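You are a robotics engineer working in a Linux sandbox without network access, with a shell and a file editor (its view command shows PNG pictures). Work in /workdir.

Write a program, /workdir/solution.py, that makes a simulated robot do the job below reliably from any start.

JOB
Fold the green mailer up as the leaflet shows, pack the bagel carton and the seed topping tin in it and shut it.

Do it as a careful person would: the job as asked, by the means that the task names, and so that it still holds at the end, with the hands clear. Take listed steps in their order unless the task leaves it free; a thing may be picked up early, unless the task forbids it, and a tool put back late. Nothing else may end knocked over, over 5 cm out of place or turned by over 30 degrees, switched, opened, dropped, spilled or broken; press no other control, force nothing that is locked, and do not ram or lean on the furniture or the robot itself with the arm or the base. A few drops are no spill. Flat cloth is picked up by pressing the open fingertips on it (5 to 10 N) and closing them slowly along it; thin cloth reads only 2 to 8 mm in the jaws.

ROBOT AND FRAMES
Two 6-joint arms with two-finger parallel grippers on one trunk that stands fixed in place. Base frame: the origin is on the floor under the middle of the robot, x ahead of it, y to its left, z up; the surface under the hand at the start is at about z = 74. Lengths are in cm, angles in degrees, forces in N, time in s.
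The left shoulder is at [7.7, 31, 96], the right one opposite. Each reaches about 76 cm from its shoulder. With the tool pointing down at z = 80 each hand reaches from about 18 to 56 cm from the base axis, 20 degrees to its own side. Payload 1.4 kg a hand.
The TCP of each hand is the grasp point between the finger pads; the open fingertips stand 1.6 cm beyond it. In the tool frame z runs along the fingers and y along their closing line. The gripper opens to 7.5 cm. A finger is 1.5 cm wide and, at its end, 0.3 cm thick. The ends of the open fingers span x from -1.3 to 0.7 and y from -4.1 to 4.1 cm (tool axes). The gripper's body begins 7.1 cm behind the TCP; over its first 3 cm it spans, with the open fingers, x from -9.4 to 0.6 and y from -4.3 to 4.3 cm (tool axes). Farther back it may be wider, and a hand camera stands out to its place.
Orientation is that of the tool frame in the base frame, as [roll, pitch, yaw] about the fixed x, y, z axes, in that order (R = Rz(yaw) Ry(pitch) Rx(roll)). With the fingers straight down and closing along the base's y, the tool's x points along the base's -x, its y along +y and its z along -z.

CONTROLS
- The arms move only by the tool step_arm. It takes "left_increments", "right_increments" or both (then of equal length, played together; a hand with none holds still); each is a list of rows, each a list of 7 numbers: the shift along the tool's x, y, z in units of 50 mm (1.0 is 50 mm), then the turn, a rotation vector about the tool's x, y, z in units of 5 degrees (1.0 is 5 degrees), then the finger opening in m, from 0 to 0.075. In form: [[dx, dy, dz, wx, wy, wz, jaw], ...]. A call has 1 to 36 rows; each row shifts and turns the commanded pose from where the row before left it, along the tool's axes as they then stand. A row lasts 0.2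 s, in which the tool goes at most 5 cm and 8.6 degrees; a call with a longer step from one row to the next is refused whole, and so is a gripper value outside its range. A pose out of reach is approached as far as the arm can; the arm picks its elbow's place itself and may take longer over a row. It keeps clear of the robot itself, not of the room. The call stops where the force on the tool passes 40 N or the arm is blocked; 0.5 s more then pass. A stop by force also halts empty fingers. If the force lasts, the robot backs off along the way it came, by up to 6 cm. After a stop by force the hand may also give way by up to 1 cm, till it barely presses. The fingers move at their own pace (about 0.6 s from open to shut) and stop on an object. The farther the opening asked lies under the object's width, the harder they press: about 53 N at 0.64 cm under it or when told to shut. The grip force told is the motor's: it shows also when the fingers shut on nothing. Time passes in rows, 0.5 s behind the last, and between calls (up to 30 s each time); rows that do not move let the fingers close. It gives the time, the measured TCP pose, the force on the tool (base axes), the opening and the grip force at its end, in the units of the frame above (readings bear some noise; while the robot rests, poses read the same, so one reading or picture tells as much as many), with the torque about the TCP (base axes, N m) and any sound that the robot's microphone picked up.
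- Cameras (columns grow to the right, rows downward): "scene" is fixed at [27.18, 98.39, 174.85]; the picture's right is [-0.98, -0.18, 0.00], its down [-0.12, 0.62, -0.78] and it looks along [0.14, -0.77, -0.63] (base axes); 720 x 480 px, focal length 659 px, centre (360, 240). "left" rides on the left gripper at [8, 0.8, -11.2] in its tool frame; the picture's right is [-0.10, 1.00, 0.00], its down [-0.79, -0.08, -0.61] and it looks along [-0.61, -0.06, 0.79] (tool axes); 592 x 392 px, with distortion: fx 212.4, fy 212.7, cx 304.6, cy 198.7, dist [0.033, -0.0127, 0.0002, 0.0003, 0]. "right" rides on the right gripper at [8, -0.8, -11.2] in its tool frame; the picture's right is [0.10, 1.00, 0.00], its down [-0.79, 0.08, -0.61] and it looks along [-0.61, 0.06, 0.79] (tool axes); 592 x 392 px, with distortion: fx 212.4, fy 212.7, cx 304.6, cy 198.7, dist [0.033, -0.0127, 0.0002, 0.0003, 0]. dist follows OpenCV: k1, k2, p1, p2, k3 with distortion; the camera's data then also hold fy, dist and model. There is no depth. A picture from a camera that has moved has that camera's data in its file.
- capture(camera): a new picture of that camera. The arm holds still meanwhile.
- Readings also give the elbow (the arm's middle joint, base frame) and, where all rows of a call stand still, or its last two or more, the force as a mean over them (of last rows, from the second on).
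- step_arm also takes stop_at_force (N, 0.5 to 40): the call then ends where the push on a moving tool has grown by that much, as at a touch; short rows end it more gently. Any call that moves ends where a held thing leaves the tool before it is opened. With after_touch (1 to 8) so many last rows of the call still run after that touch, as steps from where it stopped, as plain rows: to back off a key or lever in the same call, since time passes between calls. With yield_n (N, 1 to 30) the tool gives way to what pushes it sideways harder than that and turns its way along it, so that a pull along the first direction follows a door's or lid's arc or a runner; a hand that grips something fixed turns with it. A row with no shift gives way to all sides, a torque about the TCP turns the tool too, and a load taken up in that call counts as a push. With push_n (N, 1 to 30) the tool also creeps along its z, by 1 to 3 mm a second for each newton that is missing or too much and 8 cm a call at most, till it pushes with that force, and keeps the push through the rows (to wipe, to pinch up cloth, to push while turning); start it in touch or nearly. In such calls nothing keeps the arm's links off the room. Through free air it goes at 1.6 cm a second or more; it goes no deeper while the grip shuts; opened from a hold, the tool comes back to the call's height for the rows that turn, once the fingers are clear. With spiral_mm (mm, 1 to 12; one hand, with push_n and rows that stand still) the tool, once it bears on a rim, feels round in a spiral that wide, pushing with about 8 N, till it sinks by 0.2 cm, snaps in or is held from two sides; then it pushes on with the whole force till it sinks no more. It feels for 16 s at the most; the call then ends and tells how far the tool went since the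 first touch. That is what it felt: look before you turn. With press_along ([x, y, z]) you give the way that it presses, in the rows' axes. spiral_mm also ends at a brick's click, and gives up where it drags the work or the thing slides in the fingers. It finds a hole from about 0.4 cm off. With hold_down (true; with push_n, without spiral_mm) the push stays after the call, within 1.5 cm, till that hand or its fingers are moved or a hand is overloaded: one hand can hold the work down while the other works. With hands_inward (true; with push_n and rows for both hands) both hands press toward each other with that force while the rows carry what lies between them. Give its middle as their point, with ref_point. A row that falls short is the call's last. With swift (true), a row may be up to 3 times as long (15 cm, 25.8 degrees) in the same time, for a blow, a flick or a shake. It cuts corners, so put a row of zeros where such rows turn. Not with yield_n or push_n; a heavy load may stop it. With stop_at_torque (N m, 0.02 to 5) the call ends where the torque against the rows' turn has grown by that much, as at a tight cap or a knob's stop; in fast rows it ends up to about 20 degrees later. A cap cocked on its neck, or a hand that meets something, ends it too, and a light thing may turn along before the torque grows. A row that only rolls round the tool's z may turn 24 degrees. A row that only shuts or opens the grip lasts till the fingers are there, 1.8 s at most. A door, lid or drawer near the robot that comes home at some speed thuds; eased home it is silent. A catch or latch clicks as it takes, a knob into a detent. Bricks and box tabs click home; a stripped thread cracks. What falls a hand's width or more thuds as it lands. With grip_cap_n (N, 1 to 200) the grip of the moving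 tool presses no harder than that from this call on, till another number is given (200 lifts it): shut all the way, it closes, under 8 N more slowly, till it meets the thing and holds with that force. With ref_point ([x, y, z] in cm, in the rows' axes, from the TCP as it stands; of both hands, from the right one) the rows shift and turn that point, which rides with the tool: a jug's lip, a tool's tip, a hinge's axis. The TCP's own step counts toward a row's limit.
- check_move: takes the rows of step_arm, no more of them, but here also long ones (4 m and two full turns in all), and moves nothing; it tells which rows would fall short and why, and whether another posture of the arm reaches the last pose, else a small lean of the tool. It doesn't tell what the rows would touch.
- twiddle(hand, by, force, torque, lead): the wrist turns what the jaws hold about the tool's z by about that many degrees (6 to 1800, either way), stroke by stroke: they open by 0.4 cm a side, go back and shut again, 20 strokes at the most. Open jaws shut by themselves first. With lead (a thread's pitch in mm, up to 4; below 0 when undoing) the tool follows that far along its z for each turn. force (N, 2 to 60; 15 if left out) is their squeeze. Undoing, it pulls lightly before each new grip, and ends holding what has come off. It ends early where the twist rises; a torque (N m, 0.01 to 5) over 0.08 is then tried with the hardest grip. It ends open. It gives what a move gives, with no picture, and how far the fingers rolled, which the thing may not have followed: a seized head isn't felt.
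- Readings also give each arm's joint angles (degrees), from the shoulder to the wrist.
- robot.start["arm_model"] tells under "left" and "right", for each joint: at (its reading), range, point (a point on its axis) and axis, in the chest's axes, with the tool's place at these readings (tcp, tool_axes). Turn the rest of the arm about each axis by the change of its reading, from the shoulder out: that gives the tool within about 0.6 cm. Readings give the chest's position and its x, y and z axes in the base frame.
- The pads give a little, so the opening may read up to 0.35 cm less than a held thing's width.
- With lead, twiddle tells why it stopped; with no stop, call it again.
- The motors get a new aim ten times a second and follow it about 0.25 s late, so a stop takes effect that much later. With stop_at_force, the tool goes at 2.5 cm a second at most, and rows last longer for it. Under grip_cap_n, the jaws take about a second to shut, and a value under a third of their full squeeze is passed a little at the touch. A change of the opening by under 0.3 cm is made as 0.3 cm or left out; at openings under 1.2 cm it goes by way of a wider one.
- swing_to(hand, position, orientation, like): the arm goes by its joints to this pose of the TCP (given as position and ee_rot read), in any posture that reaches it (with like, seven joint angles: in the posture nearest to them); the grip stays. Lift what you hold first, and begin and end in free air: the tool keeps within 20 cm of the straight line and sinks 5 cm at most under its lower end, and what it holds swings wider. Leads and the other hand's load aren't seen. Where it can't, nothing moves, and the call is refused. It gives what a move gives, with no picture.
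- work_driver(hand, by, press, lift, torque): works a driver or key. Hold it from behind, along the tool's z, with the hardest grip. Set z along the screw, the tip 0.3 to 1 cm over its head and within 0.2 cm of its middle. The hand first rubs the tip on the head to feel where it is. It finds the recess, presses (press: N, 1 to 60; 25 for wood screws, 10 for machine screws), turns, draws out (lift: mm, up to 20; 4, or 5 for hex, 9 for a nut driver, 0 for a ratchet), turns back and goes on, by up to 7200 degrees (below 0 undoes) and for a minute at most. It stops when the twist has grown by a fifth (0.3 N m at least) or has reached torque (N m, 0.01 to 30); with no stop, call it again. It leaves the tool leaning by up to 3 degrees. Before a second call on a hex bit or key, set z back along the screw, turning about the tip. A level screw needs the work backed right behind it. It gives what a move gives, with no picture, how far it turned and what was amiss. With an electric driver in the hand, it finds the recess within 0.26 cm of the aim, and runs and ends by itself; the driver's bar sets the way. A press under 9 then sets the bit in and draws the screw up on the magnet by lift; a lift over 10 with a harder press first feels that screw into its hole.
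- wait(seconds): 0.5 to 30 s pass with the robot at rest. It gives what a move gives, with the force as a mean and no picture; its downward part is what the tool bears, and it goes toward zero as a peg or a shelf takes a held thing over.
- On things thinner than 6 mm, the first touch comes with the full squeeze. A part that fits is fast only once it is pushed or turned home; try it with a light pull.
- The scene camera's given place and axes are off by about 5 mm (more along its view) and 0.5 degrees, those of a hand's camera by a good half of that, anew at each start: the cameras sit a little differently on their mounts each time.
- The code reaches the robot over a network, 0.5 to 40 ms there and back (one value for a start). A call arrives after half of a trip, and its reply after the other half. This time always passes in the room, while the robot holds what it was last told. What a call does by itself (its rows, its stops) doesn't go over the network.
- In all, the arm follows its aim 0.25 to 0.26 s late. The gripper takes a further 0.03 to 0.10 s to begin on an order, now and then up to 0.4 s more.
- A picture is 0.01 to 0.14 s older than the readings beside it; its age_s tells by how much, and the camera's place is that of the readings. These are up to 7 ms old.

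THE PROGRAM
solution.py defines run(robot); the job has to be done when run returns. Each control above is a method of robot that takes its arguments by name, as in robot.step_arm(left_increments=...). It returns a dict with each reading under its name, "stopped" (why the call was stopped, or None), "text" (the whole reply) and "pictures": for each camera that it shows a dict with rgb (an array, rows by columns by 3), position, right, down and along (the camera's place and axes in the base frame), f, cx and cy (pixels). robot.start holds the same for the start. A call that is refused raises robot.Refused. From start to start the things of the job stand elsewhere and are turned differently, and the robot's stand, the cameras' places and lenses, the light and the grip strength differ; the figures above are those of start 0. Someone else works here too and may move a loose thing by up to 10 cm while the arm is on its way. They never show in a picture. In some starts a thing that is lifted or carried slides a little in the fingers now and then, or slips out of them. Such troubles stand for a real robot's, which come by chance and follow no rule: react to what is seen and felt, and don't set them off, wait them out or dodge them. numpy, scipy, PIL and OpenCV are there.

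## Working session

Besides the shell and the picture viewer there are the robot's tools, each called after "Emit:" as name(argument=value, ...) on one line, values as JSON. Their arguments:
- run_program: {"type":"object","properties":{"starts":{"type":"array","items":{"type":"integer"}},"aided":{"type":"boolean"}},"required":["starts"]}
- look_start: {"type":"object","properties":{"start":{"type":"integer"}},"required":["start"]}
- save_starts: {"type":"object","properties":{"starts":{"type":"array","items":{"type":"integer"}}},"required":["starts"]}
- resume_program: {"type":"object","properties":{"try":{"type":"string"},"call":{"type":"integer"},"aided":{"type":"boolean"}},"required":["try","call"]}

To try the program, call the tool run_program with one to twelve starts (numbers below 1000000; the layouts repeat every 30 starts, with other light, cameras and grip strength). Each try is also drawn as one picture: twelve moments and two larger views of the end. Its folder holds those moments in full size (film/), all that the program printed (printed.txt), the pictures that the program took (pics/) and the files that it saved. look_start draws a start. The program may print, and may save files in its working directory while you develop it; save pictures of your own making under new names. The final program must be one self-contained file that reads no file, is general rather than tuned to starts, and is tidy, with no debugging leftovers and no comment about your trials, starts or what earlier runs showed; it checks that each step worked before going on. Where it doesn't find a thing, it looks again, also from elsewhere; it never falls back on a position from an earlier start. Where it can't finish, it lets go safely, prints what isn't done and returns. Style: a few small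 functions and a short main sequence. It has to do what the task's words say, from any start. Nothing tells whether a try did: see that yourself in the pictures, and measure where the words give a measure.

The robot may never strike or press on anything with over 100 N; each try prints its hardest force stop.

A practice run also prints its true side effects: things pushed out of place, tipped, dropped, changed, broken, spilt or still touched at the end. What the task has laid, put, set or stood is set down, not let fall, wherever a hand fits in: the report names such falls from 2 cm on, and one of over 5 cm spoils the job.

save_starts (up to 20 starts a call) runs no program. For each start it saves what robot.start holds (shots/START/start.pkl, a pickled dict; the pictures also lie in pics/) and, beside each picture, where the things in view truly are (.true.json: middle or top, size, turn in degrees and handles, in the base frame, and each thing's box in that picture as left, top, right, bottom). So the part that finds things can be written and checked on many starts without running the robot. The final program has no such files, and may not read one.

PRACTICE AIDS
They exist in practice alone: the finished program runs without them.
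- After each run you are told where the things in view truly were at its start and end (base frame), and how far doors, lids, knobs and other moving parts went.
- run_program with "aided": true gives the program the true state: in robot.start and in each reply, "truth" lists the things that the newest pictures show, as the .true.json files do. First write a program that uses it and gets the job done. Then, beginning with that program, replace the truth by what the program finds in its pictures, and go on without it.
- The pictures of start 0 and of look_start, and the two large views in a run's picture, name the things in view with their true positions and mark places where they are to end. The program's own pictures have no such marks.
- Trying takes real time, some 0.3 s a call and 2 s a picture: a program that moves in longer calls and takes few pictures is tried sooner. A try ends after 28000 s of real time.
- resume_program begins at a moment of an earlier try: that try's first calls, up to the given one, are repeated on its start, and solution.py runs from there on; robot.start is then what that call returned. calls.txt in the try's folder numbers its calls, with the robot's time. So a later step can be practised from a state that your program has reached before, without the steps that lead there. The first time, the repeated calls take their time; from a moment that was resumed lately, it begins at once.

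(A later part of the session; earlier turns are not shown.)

```bash
cd /workdir && cat src/c_flat.py src/d_bench.py
```

```text
# ---------------------------------------------------------------- the mailer's shape

CARD, WALL, LID = 0.3, 6.3, 10.97
FRONT, BACK, SIDE, EAR, WING = -5.65, 5.66, 9.32, 9.0, 8.22     # where the creases lie


def whole(half):
    return half + [(-u, v) for u, v in half[::-1]]


def cut_panels():
    """{name: (parent, point on the crease, way it points, outline)} of the flat blank."""
    ear = [(EAR, 5.9), (13.9, 5.9), (14.25, 6.4), (14.25, 10.25), (11.8, 11.55), (EAR, 11.72)]
    panels = {
        "floor": (None, Y, Y, whole([(SIDE, FRONT), (SIDE, BACK)])),
        "front": ("floor", FRONT * Y, -Y, whole([(0.2, -10.9), (0.75, -11.2), (1.05, -11.95), (EAR, -11.95), (EAR, FRONT)])),
        "back": ("floor", BACK * Y, Y, whole([(EAR, BACK), (EAR, 11.96)])),
        "lid": ("back", 11.96 * Y, Y, whole([(WING, 11.96), (WING, 22.93)])),
        "tuck": ("lid", 22.93 * Y, Y, whole([(7.8, 22.93), (7.8, 26.6), (7.65, 27.37), (7.21, 28.01), (6.57, 28.45), (5.8, 28.6)]))}
    for side, out in (("left ", -X), ("right ", X)):
        for name, parent, outline in [
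                ("front ear", "front", [(u, -v) for u, v in ear]), ("back ear", "back", ear),
                ("outer", "floor", [(SIDE, -5.75), (15.63, -5.75), (15.63, 5.75), (SIDE, 5.75)]),
                ("top", side + "outer", [(15.63, -5.4), (16.32, -5.37), (16.32, 5.37), (15.63, 5.4)]),
                ("inner", side + "top", [(16.32, -5.37), (22.45, -5.1), (22.45, 5.1), (16.32, 5.37)]),
                ("wing", "lid", [(WING, 12.15), (9.5, 12.55), (10.7, 13.2), (11.8, 14.2), (12.8, 15.5), (13.65, 17), (13.65, 20.25), (WING, 22.25)])]:
            panels[side + name] = parent, outline[0][0] * out, out, [(u * out[0], v) for u, v in outline]
    return panels


def along_edges(outline, step=0.6):
    """Points round an outline, and the outward normals there (zero at its corners)."""
    corners = np.c_[outline, np.full(len(outline), CARD / 2)]
    sense, points, normals = np.sign(cv2.contourArea(np.float32(outline), True)), [], []
    for a, b in zip(corners, np.roll(corners, -1, 0)):
        n = int(np.linalg.norm(b - a) / step)
        points += [a] + [a + (b - a) * (k + 0.5) / n for k in range(n)]
        normals += [0 * Z] + [sense * np.cross(unit(b - a), Z)] * n
    return np.array(points), np.array(normals)


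PANELS = cut_panels()
EDGES = {name: along_edges(panel[3]) for name, panel in PANELS.items()}
SLOT = {name: 2 + i for i, name in enumerate(PANELS)}   # a state is x, y, yaw and the creases' angles


def place_of(state):
    """Origin and axes of the mailer's frame."""
    return np.array([state[0], state[1], TABLE]), turn(Z, state[2])


def flat(x, y, yaw):
    return np.r_[x, y, yaw, np.zeros(len(PANELS) - 1)]


class Shape:
    """The edges of all panels in the room, and how each number of the state moves them."""

    def __init__(self, state):
        origin, axes = place_of(state)
        frames = {"floor": (origin, axes, [(2, origin, Z)])}
        for name, (parent, crease, out, _) in list(PANELS.items())[1:]:
            (p, r, joints), crease, axis = frames[parent], crease + CARD / 2 * Z, np.cross(out, Z)
            folded = r @ turn(axis, state[SLOT[name]])
            frames[name] = p + (r - folded) @ crease, folded, joints + [(SLOT[name], p + r @ crease, r @ axis)]
        self.frames = frames
        self.rims = [p + EDGES[name][0] @ r.T for name, (p, r, _) in frames.items()]
        self.points = np.vstack(self.rims)

    def details(self):
        """For each edge point: its outward normal, its face's normal and its shift by each number."""
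        normals, faces, slopes = [], [], []
        for points, (name, (_, r, joints)) in zip(self.rims, self.frames.items()):
            normals.append(EDGES[name][1] @ r.T)
            faces.append(np.tile(r[:, 2], (len(points), 1)))
            slopes.append(np.tile(np.eye(3, 2 + len(PANELS)) * [[1], [1], [0]], (len(points), 1, 1)))
            for slot, pivot, axis in joints:
                slopes[-1][..., slot] = np.cross(axis, points - pivot) * RAD
        return np.vstack(normals), np.vstack(faces), np.vstack(slopes)

    def draw(self, pixels, size):
        """The silhouette, given the pixels of all edge points."""
        mask, at = np.zeros(size, np.uint8), 0
        for rim in self.rims:
            cv2.fillPoly(mask, [(pixels[at:at + len(rim)].clip(-2000, 2000) * 8).astype(np.int32)], 1, shift=3)
            at += len(rim)
        return mask


# ---------------------------------------------------------------- seeing

class View:
    """A picture with its camera; the camera's pose follows the calibration."""

    def __init__(self, name, picture, arm, white):
        self.name, self.picture, self.arm = name, picture, arm
        self.given = np.array(picture["position"]), np.array([picture[k] for k in ("right", "down", "along")]).T
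        self.place, self.axes = self.given
        self.play = np.repeat([0.06, 0.13] if arm else [0.03, 0.02], 3)
        self.rgb = cv2.GaussianBlur(picture["rgb"] / white, (0, 0), 0.7)
        self.red = self.rgb[..., 0].copy()
        self.green = (self.rgb @ np.float32([-0.6, 1, -0.4])) / (self.rgb.sum(-1) + 30)
        self.vote = np.float32(self.green > 0.055) - ((self.green < 0.03) & (self.red > 70))
        if arm:
            p, r = arm.reading
            self.q, self.given = arm.q.copy(), (r.T @ (self.place - p) - TIP, r.T @ self.axes)

    def correct(self, errors):
        """Places the camera by the shift and turn of its mount; gives how all the errors move it."""
        place, axes = self.given[0] + errors[-6:-3], rotation(errors[-3:]) @ self.given[1]
        if not self.arm:
            self.place, self.axes = place, axes
            return np.eye(6)
        arm = self.arm
        tip, r = arm.pose(self.q)
        self.place, self.axes = tip + r @ place, r @ axes
        joints = arm.jacobian(self.q + arm.offset, self.place - arm.shift)
        joints[:3] -= arm.jacobian(HOME, arm.chain(HOME)[0])[:3]
        return np.hstack([joints, np.kron(np.eye(2), r)])

    def project(self, points):
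        d, c = (points - self.place) @ self.axes, self.picture
        xy = d[..., :2] / np.maximum(d[..., 2:], 0.1)
        if "dist" in c:
            r2 = np.minimum((xy ** 2).sum(-1, keepdims=True), 3.2)
            xy = xy * (1 + c["dist"][0] * r2 + c["dist"][1] * r2 ** 2)
        return xy * [c["f"], c.get("fy", c["f"])] + [c["cx"] - 0.5, c["cy"] - 0.5]

    def scale(self, point):
        """Pixels to a centimetre."""
        return self.picture["f"] / np.linalg.norm(point - self.place)

    def hide(self, arm):
        """Disregards an arm's links, whose white would pass for the table."""
        (shoulder, elbow, wrist), mask = arm.chain(arm.q)[2][1:4], np.zeros(self.red.shape, np.uint8)
        for link in np.array([(shoulder, elbow), (elbow + 5 * unit(elbow - shoulder), wrist)]):
            cv2.polylines(mask, [np.int32(self.project(link))], False, 1, int(9.5 * self.scale(link.mean(0))))
        self.red[mask > 0] = self.vote[(mask > 0) & (self.vote < 0)] = 0

    def plan(self, image, height, step):
        """An image as seen from above at a height over the table: x runs along the rows, from CORNER."""
        grid = np.stack([*np.meshgrid(*np.arange(0, 160, step) + CORNER[:, None]), np.full((int(160 / step),) * 2, TABLE + height)], -1)
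        return cv2.remap(image, np.float32(self.project(grid)), None, cv2.INTER_LINEAR)

    def overlap(self, shape):
        """Green less light area, in square cm, that a shape would cover."""
        return (self.vote * shape.draw(self.project(shape.points), self.vote.shape)).sum() / self.scale(shape.points[0]) ** 2

    def find_edges(self, pixels, normals, reach):
        """How far along each normal green card gives way to something lighter, NaN where nowhere."""
        s = np.arange(-reach - 4, reach + 4.01, 0.5)
        line = pixels[:, None] + s[:, None] * normals[:, None]
        green, red = sample(self.green, line), sample(self.red, line)
        rise = red[:, 10:-6] - red[:, 6:-10]
        fits = (green[:, :-16] > 0.055) & (green[:, 16:] < 0.04) & (red[:, 16:] > 1.5 * red[:, :-16])
        score = np.nan_to_num(np.where(fits, rise / (red[:, 16:] + 1), 0)) * (1 - 0.3 * np.abs(s[8:-8]) / reach)
        i, best = np.arange(len(pixels)), score.argmax(1)
        j = best.clip(1, score.shape[1] - 2)
        a, b, c = rise[i, j - 1], rise[i, j], rise[i, j + 1]
        found = s[8:-8][j] + 0.5 * np.clip(0.5 * (a - c) / np.minimum(a - 2 * b + c, -1e-6), -1, 1)
        return np.where((score[i, best] > 0.12) & (j == best), found, np.nan)

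    def misses(self, shape, reach):
        """By how many pixels the silhouette misses, and how the state and the camera's shift and turn move it."""
        normals, faces, slopes = shape.details()
        pixels = self.project(shape.points)
        lens = np.stack([self.project(shape.points + 0.01 * e) - pixels for e in np.eye(3)], 1) / 0.01
        across = unit(np.einsum("ni,nij->nj", np.cross(faces, normals), lens)[:, ::-1] * [1, -1])
        pull = np.einsum("nij,nj->ni", lens, across)
        outward = np.sign((pull * normals).sum(1, keepdims=True))
        across, pull = across * outward, pull * outward
        cover = shape.draw(pixels, self.red.shape)
        pixels = pixels + across * CARD / 2 * np.abs((pull * faces).sum(1, keepdims=True))
        free = (sample(cover, pixels + 2.5 * across) == 0) & (sample(cover, pixels + 5 * across) == 0)
        miss = np.full(len(pixels), np.nan)
        miss[free] = self.find_edges(pixels[free], across[free], reach)
        seen = np.isfinite(miss)
        pull = pull[seen]
        return miss[seen], np.einsum("ni,nij->nj", pull, slopes[seen]), -np.c_[pull, np.cross(shape.points[seen] - self.place, pull) * RAD]


CORNER = np.array([-25.0, -80.0])


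def white_in(picture):
    """A camera's colour cast, from the brightest part of its picture."""
    rgb = picture["rgb"].reshape(-1, 3) + 1.0
    rgb = rgb[rgb.sum(1) >= np.percentile(rgb.sum(1), 70)]
    return np.float32(np.median(rgb / rgb.mean(1, keepdims=True), 0).clip(0.86, 1.14))


def sample(image, pixels):
    return map_coordinates(image, [pixels[..., 1], pixels[..., 0]], output=float, order=1, cval=np.nan)


def spot(views, state, yaws):
    """Rough state of the mailer: its silhouette, at these yaws, matched to plans of the table."""
    plans, best = [view.plan(view.vote, 0, 1.0) for view in views], (-np.inf,)
    for yaw in yaws:
        shape, match = Shape(np.r_[state[:2], yaw, state[3:]]), 0
        for view, plan in zip(views, plans):
            rays = shape.points - view.place
            shadow = view.place + rays * (TABLE - view.place[2]) / rays[:, 2:]
            mask = np.float32(shape.draw(shadow[:, :2] - state[:2] + 36, (73, 73)))
            match = match + cv2.matchTemplate(plan, 2 * mask - cv2.dilate(mask, np.ones((5, 5))), cv2.TM_CCORR)
        row, column = np.unravel_index(match.argmax(), match.shape)
        best = max(best, (match.max(), *(CORNER + [column + 36, row + 36]), yaw))
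    return np.r_[best[1:], state[3:]]


def fit(views, guess, spread, plays, reaches):
    """Moves the state and the cameras, within their spreads, until the silhouette lies on the card's edges.
    Gives the state, how many edge points fit, and the weight of the fit."""
    n = len(guess)
    prior = 1 / np.concatenate([spread, *plays]) ** 2
    total = np.zeros(len(prior))
    for reach in reaches:
        shape, misses, slopes, widths = Shape(guess + total[:n]), [], [], []
        for i, view in enumerate(views):
            pixels = np.clip(reach * view.scale(shape.points.mean(0)), 3, 32)
            miss, by_state, by_camera = view.misses(shape, round(pixels))
            misses.append(miss)
            slopes.append(np.c_[by_state, np.kron(np.eye(len(views))[i], by_camera)])
            widths.append(np.full(len(miss), pixels / 5))
        miss, slope, width = map(np.concatenate, (misses, slopes, widths))
        step = np.zeros(len(prior))
        for _ in range(5):
            weight = 1 / (width ** 2 + (miss - slope @ step) ** 2) / 3
            normal = slope.T @ (slope * weight[:, None])
            step = np.linalg.solve(normal + np.diag(prior), slope.T @ (weight * miss) - prior * total)
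        total += step
        for view, change in zip(views, step[n:].reshape(-1, 6)):
            view.place, view.axes = view.place + change[:3], rotation(change[3:]) @ view.axes
    return guess + total[:n], int((np.abs(miss - slope @ step) < 1).sum()), normal


class Eyes:
    """Takes pictures and keeps the errors of the arms and cameras, measured on the flat blank."""

    SLOTS = {"left": slice(0, 12), "right": slice(12, 24), "scene": slice(24, 30)}
    SPREAD = np.array([0.5, 0.5, 0.5, 3, 2, 3, 0.3, 0.3, 0.3, 0.35, 0.35, 0.35] * 2 + [0.6] * 3 + [0.5] * 3)

    def __init__(self, hands):
        self.hands, self.errors, self.records = hands, np.zeros(30), []
        self.white = {name: white_in(picture) for name, picture in hands.robot.start["pictures"].items()}

    def take(self, name):
        reply = self.hands.robot.capture(camera=name)
        view = View(name, reply["pictures"][name], getattr(self.hands, name, None), self.white[name])
        view.correct(self.errors[self.SLOTS[name]])
        for arm in self.hands.arms * (name == "scene"):
            view.hide(arm)
        keep(view, reply)  # dev
        return view

    def calibrate(self, views, state):
        """Fits the errors and the flat blank's pose to these views and to all earlier ones."""
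        origin, axes = place_of(state)
        group = []
        for view in views:
            _, count, weight = fit([view], state, np.full(len(state), 1e-4), [np.repeat([1.5, 3.0], 3)], (4, 2.5, 1.5, 1, 0.5, 0.3, 0.3))
            if count > 40:
                noise = np.linalg.inv(weight[-6:, -6:] + 1e-6 * np.eye(6)) + np.diag(view.play ** 2)
                group.append((view, axes.T @ (view.place - origin), axes.T @ view.axes, np.linalg.inv(noise)))
        self.records.append((state[:3].copy(), group))
        for _ in range(4):
            size = 30 + 3 * len(self.records)
            normal = np.diag(np.r_[1 / self.SPREAD ** 2, np.full(size - 30, 1e-3)])
            right = np.r_[-self.errors / self.SPREAD ** 2, np.zeros(size - 30)]
            for i, (at, records) in enumerate(self.records):
                origin, axes = place_of(at)
                for view, place, tilt, weight in records:
                    slope = np.zeros((6, size))
                    slope[:, self.SLOTS[view.name]] = view.correct(self.errors[self.SLOTS[view.name]])
                    slope[:, 30 + 3 * i:33 + 3 * i] = -np.c_[np.eye(6)[:, :2], np.r_[np.cross(Z, axes @ place) * RAD, Z]]
                    miss = np.r_[origin + axes @ place - view.place, rotvec(axes @ tilt @ view.axes.T)]
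                    weight = weight / (1 + miss @ weight @ miss / 40)
                    normal += slope.T @ weight @ slope
                    right += slope.T @ weight @ miss
            step = np.linalg.solve(normal, right)
            self.errors += step[:30]
            for i, (at, _) in enumerate(self.records):
                at += step[30 + 3 * i:33 + 3 * i]
            for arm in self.hands.arms:
                arm.correct(self.errors[self.SLOTS[arm.side]][:6])
        note(f"calibrated on {len(group)}/{len(views)}", self.records[-1][0], self.errors)  # dev
        return flat(*self.records[-1][0])

# ---------------------------------------------------------------- moves in the mailer's frame

def polar(radius, degrees):
    return radius * np.cos(degrees * RAD), radius * np.sin(degrees * RAD)


def raised(v, degrees):
    """The turn of the front or back wall about its crease."""
    return np.array([0, v, CARD / 2]), turn(X, np.sign(v) * degrees)


class Bench:
    """The mailer as last seen, and fingertip moves in its frame, with u toward the moving arm's own side."""

    def __init__(self, hands, eyes):
        self.hands, self.eyes, self.state, self.home = hands, eyes, None, None

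    def angle(self, crease):
        return self.state[SLOT[crease]]

    def expect(self, angles):
        for crease, angle in angles.items():
            self.state[SLOT[crease]] = angle

    def stretch(self):
        """The pitch to add at the back of a mailer that lies far off."""
        return 1.8 * max(self.state[0] - 40, 0)

    def look(self, *arms, at=()):
        """Measures the mailer's place and the creases in at, with the scene camera and these hands."""
        views = [self.eyes.take(name) for name in ["scene"] + [arm.side for arm in arms]]
        slots = [SLOT[crease] for crease in at]
        spread = np.r_[2, 2, 5, np.full(len(PANELS) - 1, 3.0)]
        spread[slots] = 10
        DEV.setdefault('looks', []).append((DEV['n'], len(views), self.state.copy(), at))  # dev

        def score(state):
            return sum(view.overlap(Shape(state)) for view in views)

        def bent(state, slots, angle):
            return np.where(np.isin(np.arange(len(state)), slots), angle, state)

        def scan(state):
            for slot in slots:
                state = max((bent(state, slot, angle) for angle in range(-30, 121, 6)),
                            key=lambda tried: score(tried) - 0.02 * abs(tried - self.state)[slot])
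            return state

        def moved(state):
            return spot(views[:1], state, state[2] + np.arange(-32, 33, 4))
        guesses = [self.state, scan(self.state), moved(self.state)]
        if len(slots) > 1:
            guesses += [scan(bent(self.state, slots, 45)), moved(bent(self.state, slots, 45))]
        fits = [scan(fit(views, guess, spread, [view.play / 100 for view in views], (2.5, 1.5, 0.8))[0]) for guess in guesses]
        best = max(fits, key=lambda state: score(state) + 30 * np.all(np.abs(state - fits[0])[:3] < [1, 1, 4]))
        found, count, _ = fit(views, best, spread, [view.play for view in views], (0.8, 0.4, 0.25))
        if count < 60:
            raise Trouble("the mailer is not to be seen")
        self.state[[0, 1, 2] + slots] = found[[0, 1, 2] + slots]
        self.expect({wall: min(self.angle(wall), 89) for wall in ("front", "back")})
        compare(self, count, at)  # dev

    def measure(self, *creases):
        """The least of these creases' angles, as both hands see them from where they are."""
        self.look(*self.hands.arms, at=creases)
        return min(map(self.angle, creases))

    def way(self, arm, at, lean=0, pitch=0, roll=0, over=0, jaw=0, finger=0, force=0 * Z, fold=None):
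        """A waypoint.  The fingers point to the middle by lean and to the back by pitch, and over turns
        them to the back after that; roll turns the camera from the front to the arm's side; finger 1
        or -1 puts that one fingertip there; fold (a point and a turn) carries all this along with a panel."""
        origin, axes = place_of(self.state)
        axes = axes * [arm.sign, 1, 1]
        r = turn(X, over) @ turn(Y, lean) @ turn(X, pitch) @ turn(Z, roll) @ frame(-Z, -Y)
        tip = np.array(at, float) - finger * jaw / 2 * r[:, 1]
        if fold:
            tip, r = fold[0] + fold[1] @ (tip - fold[0]), fold[1] @ r
        return origin + axes @ tip, axes @ r * [1, arm.sign, 1], jaw, axes @ force

    def rows(self, arm, points, speed=4.0, **style):
        """Joint rows through points, each (u, v, w) or (u, v, w, {changes of style from here on})."""
        ways = []
        for point in points:
            style.update(*point[3:])
            ways.append(self.way(arm, point[:3], **style))
        return self.hands.line(arm, ways, speed)

    def go(self, arm, *points, **style):
        if len(points) > 1 and 'go' in DEV: return DEV['go'](arm, *points, **style)  # dev
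        self.hands.play({arm: self.rows(arm, points, **style)})

    def push(self, arm, *points, speed=4.0, **style):
        """Goes from point to point against the card, with the more force the more it holds the fingers back."""
        more = 0 * Z
        for point in points:
            style.update(*point[3:])
            tip, r, jaw, force = self.way(arm, point[:3], **style)
            for _ in range(3):
                self.hands.go(arm, (tip, r, jaw, force + more), speed=speed)
                lag = tip - arm.pose()[0]
                more = more + 1.5 * lag
                more = more / max(1, np.linalg.norm(more) / 12)
                note('   more', fmt(local(more) - local(0 * X)))  # dev
                if np.linalg.norm(lag) < 0.6:
                    break

    def press(self, arm, u, v, force=20, jaw=7, **style):
        """Holds the card down with both fingertips."""
        self.go(arm, (u, v, 3), (u, v, 1.2), (u, v, 0.5), (u, v, 0.1), (u, v, 0.1),
                *[(u, v, CARD, dict(force=-k * force * Z)) for k in (0.15, 0.35, 0.55, 0.8, 1)], jaw=jaw, **style)

    def rise(self, arm, by=6):
        p, r = arm.pose()
        self.hands.go(arm, (p, r), (p + Z, r), (p + by * Z, r))

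    def aside(self, arm, by=5):
        """Lifts the hand clear and takes it out to its own side, from where it sees the mailer."""
        self.rise(arm, by)
        self.go(arm, (19, -1, 14), lean=22, pitch=15, roll=60, jaw=7, fold=(Z, turn(Z, -arm.sign * (self.state[2] + 90))))
        self.hands.anchor(arm)

    def let_go(self, arm, jaw=4):
        self.hands.go(arm, arm.pose())
        self.hands.grip(arm, jaw)


def until(done, tries, what):
    """Counts tries for as long as a step isn't done."""
    for i in range(tries + 1):
        if done():
            return
        if i == tries:
            raise Trouble(what)
        yield i
```

```bash
cd /workdir && cat src/e_items.py src/f_place.py src/h_main.py src/xr.py src/x1.py mk.sh brief.sh
```

```text
# ---------------------------------------------------------------- the carton and the tin

class Item:
    """A thing to pack: its size, the hand that fetches it, and its (x, y, yaw) as last seen."""

    def __init__(self, name, size, side):
        self.name, self.size, self.side, self.pose = name, size, side, None
        self.round, self.hold = size[0] == size[1], 0.4 * size[2]
        if self.round:
            self.corners = np.array([[*polar(2.35, angle), size[2]] for angle in range(0, 360, 20)])
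        else:
            self.corners = np.array([[i, j, k] for i in (-0.5, 0.5) for j in (-0.5, 0.5) for k in (0, 1)]) * size
        self.radius = size[0] / 2 if self.round else np.hypot(*size[:2]) / 2

    def coloured(self, view):
        """The pixels of the tin's red label, or of the yellow carton."""
        r, g, b = np.moveaxis(view.rgb / (view.rgb.sum(-1, keepdims=True) + 30), -1, 0)
        mask = r - 2 * g + b > 0.12 if self.round else (g - b > 0.07) & (r - b > 0.05) & (2 * g - r - b > 0.02)
        mask = cv2.morphologyEx(np.uint8(mask), cv2.MORPH_CLOSE, np.ones((3, 3)))
        return cv2.morphologyEx(mask, cv2.MORPH_OPEN, np.ones((3, 3)))

    def cover(self, view, vote, pose, floor):
        """The sum of a vote within the item's silhouette, and the silhouette's area."""
        origin, axes = place_of(pose)
        hull = cv2.convexHull(np.float32(view.project(origin + floor * Z + self.corners @ axes.T).clip(-50, 800)))[:, 0]
        low = np.floor(hull.min(0)).astype(int).clip(0)
        patch = vote[low[1]:int(hull[:, 1].max()) + 2, low[0]:int(hull[:, 0].max()) + 2]
        if not patch.size:
            return 0, 1
        mask = cv2.fillConvexPoly(np.zeros(np.multiply(patch.shape, 4), np.uint8), np.int32((hull - low) * 4 + 2), 1)
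        return (patch * cv2.resize(np.float32(mask), patch.shape[::-1], interpolation=cv2.INTER_AREA)).sum(), cv2.contourArea(hull) + 1

    def find(self, view, floor=0.0):
        """The item's pose in a view: its silhouette fitted to each patch of its colour.  None if none fits."""
        coloured, best = self.coloured(view), (0.45, None)
        plan = view.plan(coloured, floor + self.corners[:, 2].mean(), 0.5)
        _, _, stats, middles = cv2.connectedComponentsWithStats(plan)
        for outline in cv2.findContours(coloured, cv2.RETR_EXTERNAL, cv2.CHAIN_APPROX_SIMPLE)[0]:
            cv2.drawContours(coloured, [outline], 0, 1, -1)
        vote = np.where(coloured, 1.0, -1.0 * ((view.rgb.max(-1) > 70) | (view.vote > 0)))
        for area, (x, y) in zip(stats[1:, 4] / 4 / self.size[0] / self.size[1], CORNER + middles[1:] / 2):
            if 0.25 < area < 2.8 and 12 < x < 80 and -10 < (y if self.side == "left" else -y) < 68:
                def score(pose):
                    return self.cover(view, vote, pose, floor)[0]
                pose = max((np.array([x, y, yaw]) for yaw in range(0, 180, 15)), key=score)
                for step in np.repeat([1, 0.5, 0.25, 0.12, 0.06], 3):
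                    pose = max([pose, *(pose + step * np.vstack([np.diag([1, 1, 10]), -np.diag([1, 1, 10])]))], key=score)
                inside, size = self.cover(view, vote, pose, floor)
                if inside / size > best[0]:
                    best = inside / size, pose
        return best[1]

    def grasp(self, hands, pose, leans=(12, 20, 5, 28, -2, 36, 44)):
        """Fingertip place and tool axes that take the item across its width, and their lean; None if out of reach."""
        arm, tip = getattr(hands, self.side), np.array([*pose[:2], TABLE + self.hold])
        inward = np.arctan2(*(arm.points[0] - tip)[1::-1]) / RAD
        yaws = inward + np.array([0, 45, -45]) * arm.sign if self.round else sorted(
            (pose[2], pose[2] + 180), key=lambda yaw: abs(wrap(yaw - inward - 35 * arm.sign)))
        for lean in leans:
            for yaw in yaws:
                r = turn(Z, yaw) @ turn(Y, lean) @ frame(-Z, X)
                if all(arm.reaches(tip + up * Z, r) for up in (0, 8)) and hands.keeps_clear(arm, tip - 0.7 * (X + Z), r):
                    return tip, r, lean


def search(bench, item):
    """Finds the item with the scene camera, or else with its hand's camera from several places."""
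    hands, arm = bench.hands, getattr(bench.hands, item.side)

    def seen(camera):
        item.pose = item.find(bench.eyes.take(camera))
        compare_item(item)  # dev
        return item.pose is not None
    if seen("scene"):
        return
    for x, y in (26, 28), (30, 44), (42, 34), (30, 16), (26, 56):
        tip = np.array([x, -arm.sign * y, TABLE + 20])
        hands.play({arm: hands.swing(arm, tip, reach_out(arm, tip), 7.5)})
        if seen(arm.side) or seen("scene"):
            return
    raise Trouble(f"the {item.name} is not to be seen")


def off_centre(bench, item):
    """How far the held item's middle lies from the fingertips, as the hand's camera shows it."""
    arm = getattr(bench.hands, item.side)
    tip = arm.pose()[0]
    pose = item.find(bench.eyes.take(arm.side), tip[2] - TABLE - item.hold)
    note('off centre', None if pose is None else pose[:2] - tip[:2], np.array(DEV['truth'].get(item.name, {'centre': tip})['centre']) - tip)  # dev
    return 0 * Z if pose is None else np.r_[pose[:2] - tip[:2], 0]


def pick(bench, item):
    """Takes hold of the item where the hand's camera shows it; gives the fingers' lean."""
    hands, arm = bench.hands, getattr(bench.hands, item.side)
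    for _ in range(8):
        before, grasp = item.pose, item.grasp(hands, item.pose)
        if grasp is None:
            raise Trouble(f"the {item.name} is out of reach")
        hands.play({arm: hands.swing(arm, grasp[0] + 7 * Z, grasp[1], 7.5)}, grip_cap_n=200)
        item.pose = item.find(bench.eyes.take(arm.side))
        compare_item(item)  # dev
        if item.pose is None:
            stand_back(hands, arm)
            search(bench, item)
            continue
        grasp = np.linalg.norm((item.pose - before)[:2]) < 2 and item.grasp(hands, item.pose, grasp[2:])
        if grasp and np.linalg.norm(rotvec(grasp[1] @ arm.pose()[1].T)) < 25:
            tip, r, lean = grasp
            hands.go(arm, (tip + 3 * Z, r), (tip + 2.5 * Z, r), (tip, r), speed=2)
            hands.settle(arm)
            if arm.pose()[0][2] < tip[2] + 0.45 and abs(hands.grip(arm, 0, 10) - item.size[1]) < 0.5:
                off = off_centre(bench, item)
                if np.linalg.norm(off) < 1.5:
                    return lean
                item.pose = item.pose + off
            hands.grip(arm, 7.5)
            bench.rise(arm, 7)
    raise Trouble(f"the {item.name} could not be gripped")


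def park(bench, item, room):
    """Moves the item, just off the table, to the nearest place with room round it."""
    hands, arm = bench.hands, getattr(bench.hands, item.side)
    lean = pick(bench, item)
    places = np.argwhere(room.T > item.radius + 4) + CORNER
    for x, y in sorted(places, key=lambda place: np.linalg.norm(place - item.pose[:2]))[::3]:
        grasp = item.grasp(hands, (x, y, 0), [lean])
        if grasp:
            (start, r0), (tip, r, _) = arm.pose(), grasp
            hands.go(arm, (start + 1.2 * Z, r0), (tip + 1.2 * Z, r), (tip + 0.1 * Z, r), speed=1.5)
            item.pose = np.array([x, y, 0])
            break
    hands.grip(arm, 7.5)
    bench.rise(arm, 8)


def in_tray(bench, item, floor):
    """Whether the hand's camera shows the item in the tray, on something that high."""
    arm, style = getattr(bench.hands, item.side), dict(lean=15, roll=90, over=9, jaw=6.4, speed=3)
    bench.go(arm, (0, -2, 10), **style)
    pose = item.find(bench.eyes.take(arm.side), floor)
    note('in tray', pose, bench.state[:3], DEV['truth'].get(item.name, {}).get('centre'))  # dev
    bench.aside(arm, 1)
    return pose is not None and np.all(np.abs(turn(Z, -bench.state[2])[:2, :2] @ (pose - bench.state[:3])[:2]) < [7, 5])


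def pack(bench, item, floor):
    """Sets the item down in the tray, with the hand tipped forward to keep the wrist off the lid."""
    hands, arm = bench.hands, getattr(bench.hands, item.side)
    other, v, w = hands.arms[arm is hands.left], 0.6, floor + item.hold + 0.3
    for _ in until(lambda: in_tray(bench, item, floor), 3, f"the {item.name} is not in the mailer"):
        bench.go(arm, (26, -4, 13), lean=15, roll=90, jaw=7)
        style = dict(lean=pick(bench, item), roll=90, fold=(np.array([0, v, w]), turn(X, 9)))
        tip, r = arm.pose()
        hands.go(arm, (tip + 2 * Z, r), (tip + 4 * Z, r), speed=2)
        hands.play({arm: hands.swing(arm, *bench.way(arm, (25, -2, 5), **style)[:2])})
        bench.look(other)
        bench.go(arm, (20, -2, 9.5), (10, -1, 10), (0, 0, 10), (0, v, 8.5), speed=2.5, **style)
        u = np.clip(-arm.sign * off_centre(bench, item) @ place_of(bench.state)[1][:, 0], -3, 3)
        bench.go(arm, (u, v, 8.5), **style)
        hands.settle(arm)
        bench.go(arm, (u, v, w + 1), (u, v, w), speed=1.2, **style)
        jaw = item.size[1] + 0.8
        hands.grip(arm, jaw)
        bench.go(arm, (u, v, w + 2), (u, v, 7), jaw=jaw, speed=2, **style)

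# ---------------------------------------------------------------- bringing the blank before the robot

def hub_of(state):
    """The middle of the smallest circle round the flat blank."""
    origin, axes = place_of(state)
    return origin + axes @ (4.8 * Y)


def reach_out(arm, tip):
    """Tool axes for a fingertip place, leaning out as far as the reach calls for."""
    return arm.facing(tip, np.clip(2.3 * (np.linalg.norm((tip - arm.points[0])[:2]) - 42), 8, 48))


def stand_back(hands, *arms):
    """Takes the hands to the sides, out of the scene camera's way."""
    tips = {arm: np.array([24, -arm.sign * 46, TABLE + 18]) for arm in arms}
    hands.play({arm: hands.swing(arm, tip, arm.facing(tip, 10)) for arm, tip in tips.items()})
    for arm in arms:
        hands.anchor(arm)


def spot_blank(views):
    return spot(views, flat(45, 0, 0), range(-180, 180, 4))


def survey(bench, views):
    """Looks at the flat blank in several postures, which tells the errors of the arms and cameras."""
    hands, middle = bench.hands, np.clip(place_of(bench.state)[0], [37, -7, 0], [44, 7, 99])
    for dx, dy, up, pitch, roll in [(-8, 22, 14, 25, 0), (4, 24, 10, 10, 60), (0, 16, 12, 35, -50), (-10, 16, 8, 15, 10)]:
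        tips = {arm: middle + [dx, -arm.sign * dy, up] for arm in hands.arms}
        hands.play({arm: hands.swing(arm, tip, arm.facing(tip, pitch, roll * arm.sign), 0) for arm, tip in tips.items()})
        views = views + [bench.eyes.take(arm.side) for arm in hands.arms]
    bench.state = bench.eyes.calibrate(views, spot_blank(views))
    compare(bench)  # dev
    return views


def table_edge(views):
    """How far ahead the table begins: where the plans of these views change to its colour."""
    votes, ahead = np.zeros(45), np.arange(45) > 21
    for view in views:
        rgb, card = (view.plan(image, 0, 1.0)[50:110, 40:85] for image in (view.rgb, view.vote))
        bright = rgb.sum(-1) + 30
        warmth, bare = (rgb[..., 0] - rgb[..., 2]) / bright, card < -0.9
        if (bare & ahead).any():
            top = (np.abs(warmth - np.median(warmth[bare & ahead])) < 0.03) & (bright > 0.6 * np.median(bright[bare & ahead]))
            votes += (bare * (2 * top - 1)).sum(0)
    return CORNER[0] + 40.5 + np.cumsum(votes)[:25].argmin()


def working_state(views, state):
    """Where the blank is to lie: square before the robot, between the table's edge and the leaflet's green print."""
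    green, shape = np.uint8(views[0].plan(views[0].vote, 0, 1.0) > 0.5), Shape(state)
    green[cv2.dilate(shape.draw(shape.points[:, :2] - CORNER, green.shape), np.ones((7, 7))) > 0] = 0
    x, y = (np.argwhere(cv2.erode(green, np.ones((2, 2))).T) + CORNER).T
    leaflet = x[(x > 58) & (np.abs(y) < 18)].min(initial=90)
    note('edge', table_edge(views), 'leaflet', leaflet)  # dev
    return flat(max(table_edge(views) + 10, np.clip(leaflet - 31.8, 35, 38.5)), 0, -90)


def room_for_items(state, goal):
    """A plan of how far each place is from the blank's way to its goal and from the work at its sides."""
    taken = np.zeros((160, 160), np.uint8)
    for k in np.linspace(0, 1, 6):
        shape = Shape(state)
        taken |= shape.draw((shape.points + k * (hub_of(goal) - hub_of(state)))[:, :2] - CORNER, taken.shape)
    shape = Shape(flat(goal[0], 2.5, -48))
    taken |= shape.draw(shape.points[:, :2] - CORNER, taken.shape)
    x, y = np.meshgrid(*np.arange(160) + CORNER[:, None])
    taken |= (np.hypot(x - hub_of(goal)[0] + 1, y) < 26) | ((np.abs(x - goal[0]) < 6) & (np.abs(y) < 28))
    room = cv2.distanceTransform(1 - taken, cv2.DIST_L2, 5)
    return room, room * (np.abs(x - goal[0] - 3) < 7) * (np.abs(y) < 45)


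def touch_down(tip, r, force):
    return [(tip + Z, r), (tip, r), *[(tip, r, 0, -k * force * Z) for k in (0, 0.3, 0.6, 1)]]


def slide(bench, shift, spin):
    """Presses a fingertip of each hand on the flat blank, and shifts and turns it about its hub."""
    hands, state, ways = bench.hands, bench.state, {}
    press = 11 if abs(spin) > 20 or np.linalg.norm(shift) > 5 else 6
    for arm in hands.arms:
        tips = np.array([hub_of(state) + k * shift + turn(Z, state[2] + k * spin) @ (-2.8 * Y) + CARD * Z
                         + turn(Z, (k - 0.5) * spin) @ (-arm.sign * 11.5 * Y) for k in np.linspace(0, 1, 7)])
        pulls = np.vstack([0 * Z, unit(np.diff(tips, axis=0)) / 2])
        ways[arm] = [(tip, reach_out(arm, tip), 0, press * (pull - Z)) for tip, pull in zip(tips, pulls)]
    hands.play({arm: hands.swing(arm, way[0][0] + 5 * Z, way[0][1], 0) for arm, way in ways.items()})
    hands.play({arm: hands.line(arm, touch_down(*way[0][:2], press) + way, 1.2) for arm, way in ways.items()})
    for arm in hands.arms:
        tip, r = arm.pose()
        ways[arm] = [(tip, r, 0, -press * Z), (tip + 0.5 * Z, r), (tip + 6 * Z, r), (tip + 12 * Z - 6 * arm.sign * Y, r, 7)]
    hands.play({arm: hands.line(arm, way) for arm, way in ways.items()})


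def find_blank(bench):
    """Finds the flat blank wherever it lies, in the scene camera and the hands' cameras together."""
    views = [bench.eyes.take(name) for name in ("scene", "left", "right")]
    guess = spot_blank(views)
    bench.state = fit(views, guess, np.r_[2, 2, 5, np.full(len(guess) - 3, 1e-3)], [view.play for view in views], (2.5, 1.5, 0.8, 0.4))[0]
    compare(bench)  # dev


def bring(bench, goal):
    """Slides the blank to its goal.  It lags the fingers by a third, and is turned a little nearer to the robot."""
    def misses():
        spin = wrap(goal[2] - bench.state[2])
        return hub_of(goal) - hub_of(bench.state) - 2 * X * (abs(spin) > 25), spin
    for _ in until(lambda: np.all(np.abs(np.r_[misses()]) < [1, 1.5, 1, 3]), 16, "the blank does not slide"):
        shift, spin = misses()
        far = np.linalg.norm(shift)
        slide(bench, unit(shift) * min(1.4 * far, 13), np.clip(1.5 * spin, -75, 75) * (far < 7))
        find_blank(bench)


def lay_out(bench, items):
    """Finds everything, clears the items out of the way and lays the blank square before the robot."""
    hands = bench.hands
    stand_back(hands, *hands.arms)
    scene = bench.eyes.take("scene")
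    bench.state = spot_blank([scene])
    goal = working_state(survey(bench, [scene]), bench.state)
    note('goal', goal[:3])  # dev
    room, parking = room_for_items(bench.state, goal)
    stand_back(hands, *hands.arms)
    for item in items:
        search(bench, item)
        if sample(room, item.pose[None, :2] - CORNER)[0] < item.radius + 1.5:
            park(bench, item, parking)
    find_blank(bench)
    bring(bench, goal)
    stand_back(hands, *hands.arms)
    survey(bench, [bench.eyes.take("scene")])
    bench.home = np.array([min(goal[0], max(goal[0] - 2.8, 39)), 0, -90])
    for arm in hands.arms:
        bench.aside(arm, 1)


# ---------------------------------------------------------------- the job

def withdraw(hands, arm):
    """Sets down an item that the hand holds, lets go and rises; each part is tried whatever stopped the others."""
    tip, r = arm.pose()
    with suppress(Trouble):
        if arm.jaw == 0 and arm.width > 4:
            hands.play({arm: hands.line(arm, [(np.r_[tip[:2], TABLE + 1], r)], 1)}, stop_at_force=10)
    with suppress(Trouble):
        hands.go(arm, arm.pose())
    with suppress(Trouble):
        if arm.width > 0.1:
            hands.grip(arm, np.clip(arm.width + 0.8, 5, 7.5))
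    with suppress(Trouble):
        tip, r = arm.pose()
        hands.go(arm, (tip + 3 * Z, r), (tip + 12 * Z, r))


def let_all_go(bench):
    for arm in bench.hands.arms:
        withdraw(bench.hands, arm)
    for arm in bench.hands.arms:
        with suppress(Trouble):
            stand_back(bench.hands, arm) if bench.home is None else bench.aside(arm, 1)


def attempt(bench, step, *arguments):
    """Does a step; after a trouble it lets go, looks at the mailer anew and starts the step again."""
    for i in range(4):
        try:
            if i and bench.home is not None:
                bench.look(*bench.hands.arms)
            step(bench, *arguments)
            return True
        except Trouble as trouble:
            print("Trouble:", trouble)
            note("TROUBLE", trouble, DEV['n'])  # dev
            if DEV.get('strict'): return False  # dev
            let_all_go(bench)
    return False


def run(robot):
    hands = Hands(robot)
    bench = Bench(hands, Eyes(hands))
    left, right = hands.arms
    carton, tin = Item("bagel carton", (11.8, 5.6, 2.2), "left"), Item("seed topping tin", (5.4, 5.4, 1.7), "right")
    bench, left, right = resume(robot, bench, carton, tin)  # dev
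    steps = {"laying the blank out": (lay_out, (carton, tin)),
             "the left back ear": (stand_back_ear, left, right),
             "the right back ear": (stand_back_ear, right, left),
             "the front wall": (stand_front_wall,),
             "the right front ear": (fold_front_ear, right, left),
             "the left front ear": (fold_front_ear, left, right),
             "the back and right walls": (fold_side, right, left, raise_back_wall),
             "the left wall": (fold_side, left, right, hold_right_wall),
             "packing the carton": (pack, carton, CARD),
             "packing the tin": (pack, tin, CARD + carton.size[2]),
             "the lid's wings": (fold_wings,),
             "shutting the lid": (shut_lid,)}
    steps = choose(steps)  # dev
    for i, step in enumerate(steps.values()):
        stage(list(steps)[i])  # dev
        if not attempt(bench, *step):
            print("Not done:", ", ".join(list(steps)[i:]))
            return
    print("The mailer is folded, packed and shut.")

KEYS = 'lay lbe rbe front rfe lfe right left carton tin wings shut'.split()
def resume(robot, b, *items):
    DEV['items'] = items; digest(robot.start); DEV['strict'] = STRICT
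    if FROM: b = restore(robot, *FROM[:2])
    DEV['bench'] = b; DEV['world'] = not FROM
    if 'custom' in globals(): custom(b, items)
    return b, *b.hands.arms
def choose(steps):
    DEV['keys'] = dict(zip(steps, KEYS)); names = list(steps)[KEYS.index(FROM[2]) if FROM else 0:KEYS.index(UNTIL) + 1]
    return {k: steps[k] for k in names}
def stage(name):
    name = DEV['keys'][name]; snapshot(); note('STAGE', name, DEV['n']); DEV['world'] = name == 'lay'; slow(DEV['bench'], name in SLOW)
main = run
def run(robot):
    try: main(robot); note('STAGE end', DEV['n'])
    finally: finish()
FROM, UNTIL, SLOW, STRICT = None, 'shut', (), False
#!/bin/bash
cd /workdir/src; cat a_head.py b_arm.py c_flat.py dev.py d_bench.py e_items.py f_place.py g_fold.py h_main.py xr.py x1.py > ../solution.py; python3 -m py_compile ../solution.py
#!/bin/bash
# one line a stage for the last N runs: calls, troubles, bad sightings
for d in $(ls -d /workdir/runs/* | sort | tail -${1:-1}); do echo "== $(basename $d): $(grep '^STAGE' $d/log.txt | awk '{if(n)printf "%s:%d ",n,$3-p; n=$2;p=$3} END{print n}')"; grep -E "TROUBLE|MISS|!!|stopped|out of reach|thud" $d/log.txt | sed -e 's/  */ /g' | cut -c1-${2:-210} | head -${3:-12}; tail -3 $d/printed.txt | cut -c1-200; done
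```

```bash
cd /workdir && cat src/dev.py; cat tmp/ed.py; ls runs | tail -20; wc solution.py
```

```text
import pickle, time, os, io, copy
np.set_printoptions(precision=2, suppress=True, linewidth=250)
LOG = open('log.txt', 'w')
DEV = dict(n=0, truth={}, origin=None, views=[], dyn=[], states={}, bench=None, slow=False, fresh=set(), last='')
def note(*a): print(*a, file=LOG, flush=True)
def digest(reply):
    if 'truth' not in reply: return ''
    o = []
    for t in reply['truth']:
        DEV['truth'][t['name']] = t
        if t['name'] == 'green mailer':
            o.insert(0, 'M(%.1f %.1f %.0f%s)' % (*t['centre'][:2], t['yaw'], ' tilt%d' % t['tilt'] if t['tilt'] else ''))
        elif abs(t.get('now', 0)) > 1.4: o.append(''.join(w[0] for w in t['name'].split()[2:]) + '=%.0f' % t['now'])
    o = o[:1] + sorted(o[1:]); s = ' '.join(x for x in o if x not in DEV['fresh']); DEV['fresh'] = set(o)
    return s
def local(p):
    b = DEV['bench']
    if b is None or b.state is None or DEV.get('world'): return p
    o, r = place_of(b.state); return (p - o) @ r
def fmt(a, d=1): return '(' + ' '.join('%.*f' % (d, x) for x in a) + ')'
def snapshot():
    b = DEV['bench']
    if b is not None and hasattr(b.eyes, 'errors'):
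        DEV['states'][DEV['n']] = copy.deepcopy(dict(arms=[a.__dict__ for a in b.hands.arms], errors=b.eyes.errors, white=b.eyes.white, items=[i.pose for i in DEV['items']],
                                                     bench={k: v for k, v in b.__dict__.items() if k not in ('hands', 'eyes')}))
def trace(hands, reply, arms):
    DEV['n'] += 1
    s = ''
    for a in arms:
        p = a.pose()[0]; e = local(p) - local(a.pose(a.aim)[0])
        s += f" {a.side[0].upper()}{fmt(local(p))} e{fmt(e)} F{fmt(local(a.force) - local(0 * X), 0)} j{a.width:.1f}/{reply[a.side + '_grip_force']:.0f}"
    extra = [l for l in reply['text'].split('\n') if not l.startswith(('time_s', 'left_', 'right_', 'chest', 'left joints', 'right joints', 'stops so far', 'stopped')) or any(k in l.lower() for k in ('click', 'sound', 'hear', 'thud', 'snap'))]
    note(DEV['n'], s, digest(reply), reply['stopped'] or '', extra or '')
    snapshot()
def keep(view, reply):
    DEV['n'] += 1
    s = digest(reply)
    if s: note(DEV['n'], ' ', view.name, s)
    pic = dict(view.picture); pic['rgb'] = None
    DEV['views'].append(dict(n=DEV['n'], name=view.name, white=DEV['bench'].eyes.white[view.name], picture=pic, place=view.place, axes=view.axes, truth=dict(DEV['truth']),
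                             png=cv2.imencode('.png', view.picture['rgb'])[1] if DEV.get('png') else None))
    snapshot()
TNAME = {'front': 'front wall', 'back': 'back wall', 'lid': 'lid', 'tuck': 'tuck flap'}
for s_ in ('left', 'right'):
    TNAME.update({f'{s_} front ear': f'{s_} front ear', f'{s_} back ear': f'{s_} back ear', f'{s_} outer': f'{s_} outer wall', f'{s_} top': f'{s_} wall top', f'{s_} inner': f'{s_} inner wall', f'{s_} wing': f'{s_} lid wing'})
def true_state():
    T = DEV['truth']; m = T['green mailer']; s = flat(*m['centre'][:2], m['yaw'])
    for k, n in TNAME.items(): s[SLOT[k]] = T.get('green mailer ' + n, {}).get('now', 0)
    return s
def short(k): return ''.join(w[0] for w in k.split()) if ' ' in k else k
def compare(b, count='', at=()):
    snapshot()
    if 'green mailer' not in DEV['truth']:
        return note('  SEE', fmt(b.state[:3]), count, ' '.join('%s=%.0f' % (short(k), b.angle(k)) for k in TNAME if k in at or abs(b.angle(k)) > 3))
    t = true_state(); e = b.state - t; e[2] = wrap(e[2])
    note('  SEE', fmt(b.state[:3]), 'err', fmt(e[:3], 2), count, ' '.join('%s=%.0f/%.0f' % (short(k), b.angle(k), t[SLOT[k]]) for k in TNAME if k in at or abs(e[SLOT[k]]) > 4),
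         '!!' if np.linalg.norm(e[:2]) > 0.35 or abs(e[2]) > 1.5 else '')
def compare_item(item):
    t = DEV['truth'].get(item.name); snapshot()
    note('  ITEM', item.name[:5], None if item.pose is None else fmt(item.pose), t and fmt([*t['centre'], t['yaw']]))
def restore(robot, run, n):
    data = pickle.load(open(f'/workdir/runs/{run}/dev.pkl', 'rb')); views = [v for v in data['views'] if v['n'] <= n]; data = data['states'][n]
    if views: DEV['truth'] = views[-1]['truth']
    hands = Hands.__new__(Hands); hands.robot = robot; hands.clicks = 0; arms = []
    for d in data['arms']:
        a = Arm.__new__(Arm); a.adrift = True; a.posture = robot.start[d['side'] + '_joint angles']; a.__dict__.update(d); arms.append(a)
    hands.left, hands.right = hands.arms = tuple(arms)
    robot.start.setdefault('pictures', {}); eyes = Eyes(hands); eyes.white = data.get('white') or {k: np.ones(3, np.float32) for k in Eyes.SLOTS}; eyes.errors = data['errors']; DEV['n'] = n; note(digest(robot.start))
    b = DEV['bench'] = Bench(hands, eyes); b.__dict__.update(data['bench'])
    for item, pose in zip(DEV['items'], data['items']): item.pose = pose
    snapshot()
    return b
def finish():
    pickle.dump(dict(views=DEV['views'], states=DEV['states'], looks=DEV.get('looks')), open('dev.pkl', 'wb'))
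def slow(b, on=True):
    def go(arm, *points, **style):
        for p in points:
            Bench.go(b, arm, p, **style); style.update(*p[3:])
    if on: DEV['go'] = go
    else: DEV.pop('go', None)
def sub(f,a,b,n=1):
    f='/workdir/'+f; s=open(f).read(); assert s.count(a)>=1,(f,a); open(f,'w').write(s.replace(a,b) if n==0 else s.replace(a,b,n))
def between(f,a,b,new):
    f='/workdir/'+f; s=open(f).read(); i=s.index(a); j=s.index(b,i) if b else len(s); open(f,'w').write(s[:i]+new+s[j:])
A,B,C,D,E,F,G,H=['src/'+n+'.py' for n in 'a_head b_arm c_flat d_bench e_items f_place g_fold h_main'.split()]
094_start25
094_start26
095_start12
095_start18
095_start27
095_start28
095_start29
095_start9
096_start12
097_start12
098_start28
099_start28
100_start60
100_start61
100_start62
100_start63
100_start64
100_start65
100_start66
100_start67
 1571 10140 79310 solution.py
```

```bash
cd /workdir && grep -v more runs/100_start64/log.txt | tail -32 | cut -c1-330; echo; grep -v more runs/100_start65/log.txt | tail -14 | cut -c1-300
```

```text
447  R(1.7 -2.6 8.8) e(-0.3 0.2 0.5) F(2 -5 4) j4.3/1 l=64 tf=112  
448  R(1.7 -3.1 7.3) e(-0.3 -0.1 0.4) F(2 -6 6) j4.3/2 l=77 rwt=80 tf=103  
449  R(1.8 -3.2 8.0) e(-0.2 0.1 -0.2) F(-2 -1 2) j4.2/0 fw=89 l=79 tf=98  
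450  L(-17.9 -1.3 12.0) e(0.1 -0.3 -0.0) F(1 -0 -4) j0.0/36 bw=90  
451  R(2.5 -4.9 6.1) e(0.5 0.1 -1.0) F(2 1 -2) j7.4/1 M(38.9 -0.4 -91) bw=91 l=91 tf=89  
452  R(2.6 -4.9 12.1) e(0.2 0.0 -0.0) F(2 -2 -3) j7.4/0 low=90  
453  R(18.9 -0.2 13.9) e(-0.2 0.3 -0.1) F(-2 6 1) j7.1/0   
454  L(-17.9 -1.3 13.0) e(0.0 -0.1 -0.0) F(0 0 -3) j0.0/36   
455  L(-19.0 -1.6 13.8) e(-0.0 -0.0 -0.2) F(-1 -1 -1) j7.0/0   
456   scene bw=91
  SEE (38.7 -0.4 -90.9) err (-0.17 0.01 0.06) 590 lid=91/91 tuck=86/89 
459  R(0.3 -3.6 6.4) e(0.3 -0.1 0.0) F(-4 3 -1) j0.0/0 tf=88 stopped in row 15 (right hand): the force on the tool passed its limit at 40 N (the readings are from after the stop); the commanded pose is now the measured one 
TROUBLE an arm was stopped 459
460  L(-19.2 -1.3 13.8) e(0.0 0.0 -0.0) F(-1 2 -0) j7.0/0   
461  L(-19.2 -1.3 13.8) e(0.0 0.0 -0.0) F(0 3 0) j7.5/0   
462  L(-19.3 -1.4 25.4) e(-0.1 -0.1 -0.4) F(-0 -3 -4) j7.5/0   
463  R(0.4 -3.6 6.3) e(0.1 0.0 -0.1) F(-2 3 4) j0.0/0   
464  R(0.5 -3.7 17.9) e(0.2 -0.1 -0.4) F(1 0 -4) j0.0/0   
465  L(-19.2 -1.4 26.1) e(0.0 0.0 -0.3) F(-2 -4 -2) j7.5/0   
466  L(-18.8 -1.5 14.0) e(0.2 -0.2 -0.0) F(-1 0 3) j7.0/0   
467 anchor left [ 0.03 -0.15  0.41] [ 0.   -0.6   0.43]
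468  R(0.5 -3.7 18.8) e(0.1 -0.1 -0.2) F(1 0 -3) j0.0/0   
469  R(19.0 -0.8 14.0) e(-0.0 -0.1 -0.0) F(0 5 -1) j7.0/0   
470 anchor right [-0.07 -0.05 -0.23] [-0.18  0.91  0.37]
  SEE (38.7 -0.4 -91.0) err (-0.18 0.01 0.04) 568  
  SEE (38.7 -0.4 -91.0) err (-0.18 0.01 0.01) 565 lid=92/91 tuck=85/88 
477  R(0.3 -3.8 6.2) e(0.3 -0.3 -0.2) F(0 1 10) j0.0/40 l=92  
478  R(0.3 -3.8 6.3) e(0.2 -0.3 -0.7) F(1 0 -4) j0.0/40 l=91  
479  R(0.3 -3.9 11.0) e(0.0 -0.1 -0.3) F(4 -3 -2) j0.0/40   
480  R(19.1 -0.7 13.9) e(0.1 -0.0 -0.1) F(-2 5 -0) j7.0/0   
  SEE (38.7 -0.4 -91.0) err (-0.18 0.01 0.03) 566 lid=92/91 tuck=85/88 
STAGE end 483

428  R(1.9 -3.4 8.1) e(-0.1 -0.1 -0.1) F(1 -3 1) j4.3/0 fw=89 l=80 tf=98  
429  L(-18.0 -1.1 11.9) e(0.0 -0.1 -0.1) F(1 -0 -2) j0.0/40 bw=90  
430  R(2.5 -5.2 6.3) e(0.5 -0.2 -0.9) F(-1 2 -1) j7.4/0 M(40.1 -1.4 -93) bw=91 l=91 lbe=90 tf=89  
431  R(2.7 -5.2 12.2) e(0.2 0.0 -0.1) F(1 0 -3) j7.4/0   
432  R(19.1 0.0 13.9) e(0.1 -0.1 -0.1) F(-3 7 1) j7.1/0   
433  L(-18.0 -1.1 12.8) e(0.0 -0.0 -0.1) F(-0 0 -3) j0.0/41   
434  L(-18.8 -2.1 14.0) e(0.1 0.0 -0.0) F(1 4 0) j7.0/0   
  SEE (39.9 -1.2 -93.4) err (-0.16 0.16 -0.40) 517 lid=87/91 tuck=90/89 
438  R(0.2 -3.9 6.3) e(0.2 -0.4 -0.1) F(-2 2 9) j0.0/38 tf=88  
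439  R(0.3 -3.7 6.7) e(0.3 -0.2 -0.3) F(1 -1 -4) j0.0/38   
440  R(0.2 -3.6 11.6) e(-0.1 0.2 -0.1) F(1 -1 -3) j0.0/38   
441  R(19.1 0.1 13.9) e(0.0 -0.1 -0.1) F(-1 0 -1) j7.0/0   
  SEE (39.9 -1.3 -93.4) err (-0.18 0.15 -0.36) 503 lid=87/91 tuck=90/88 
STAGE end 444
```

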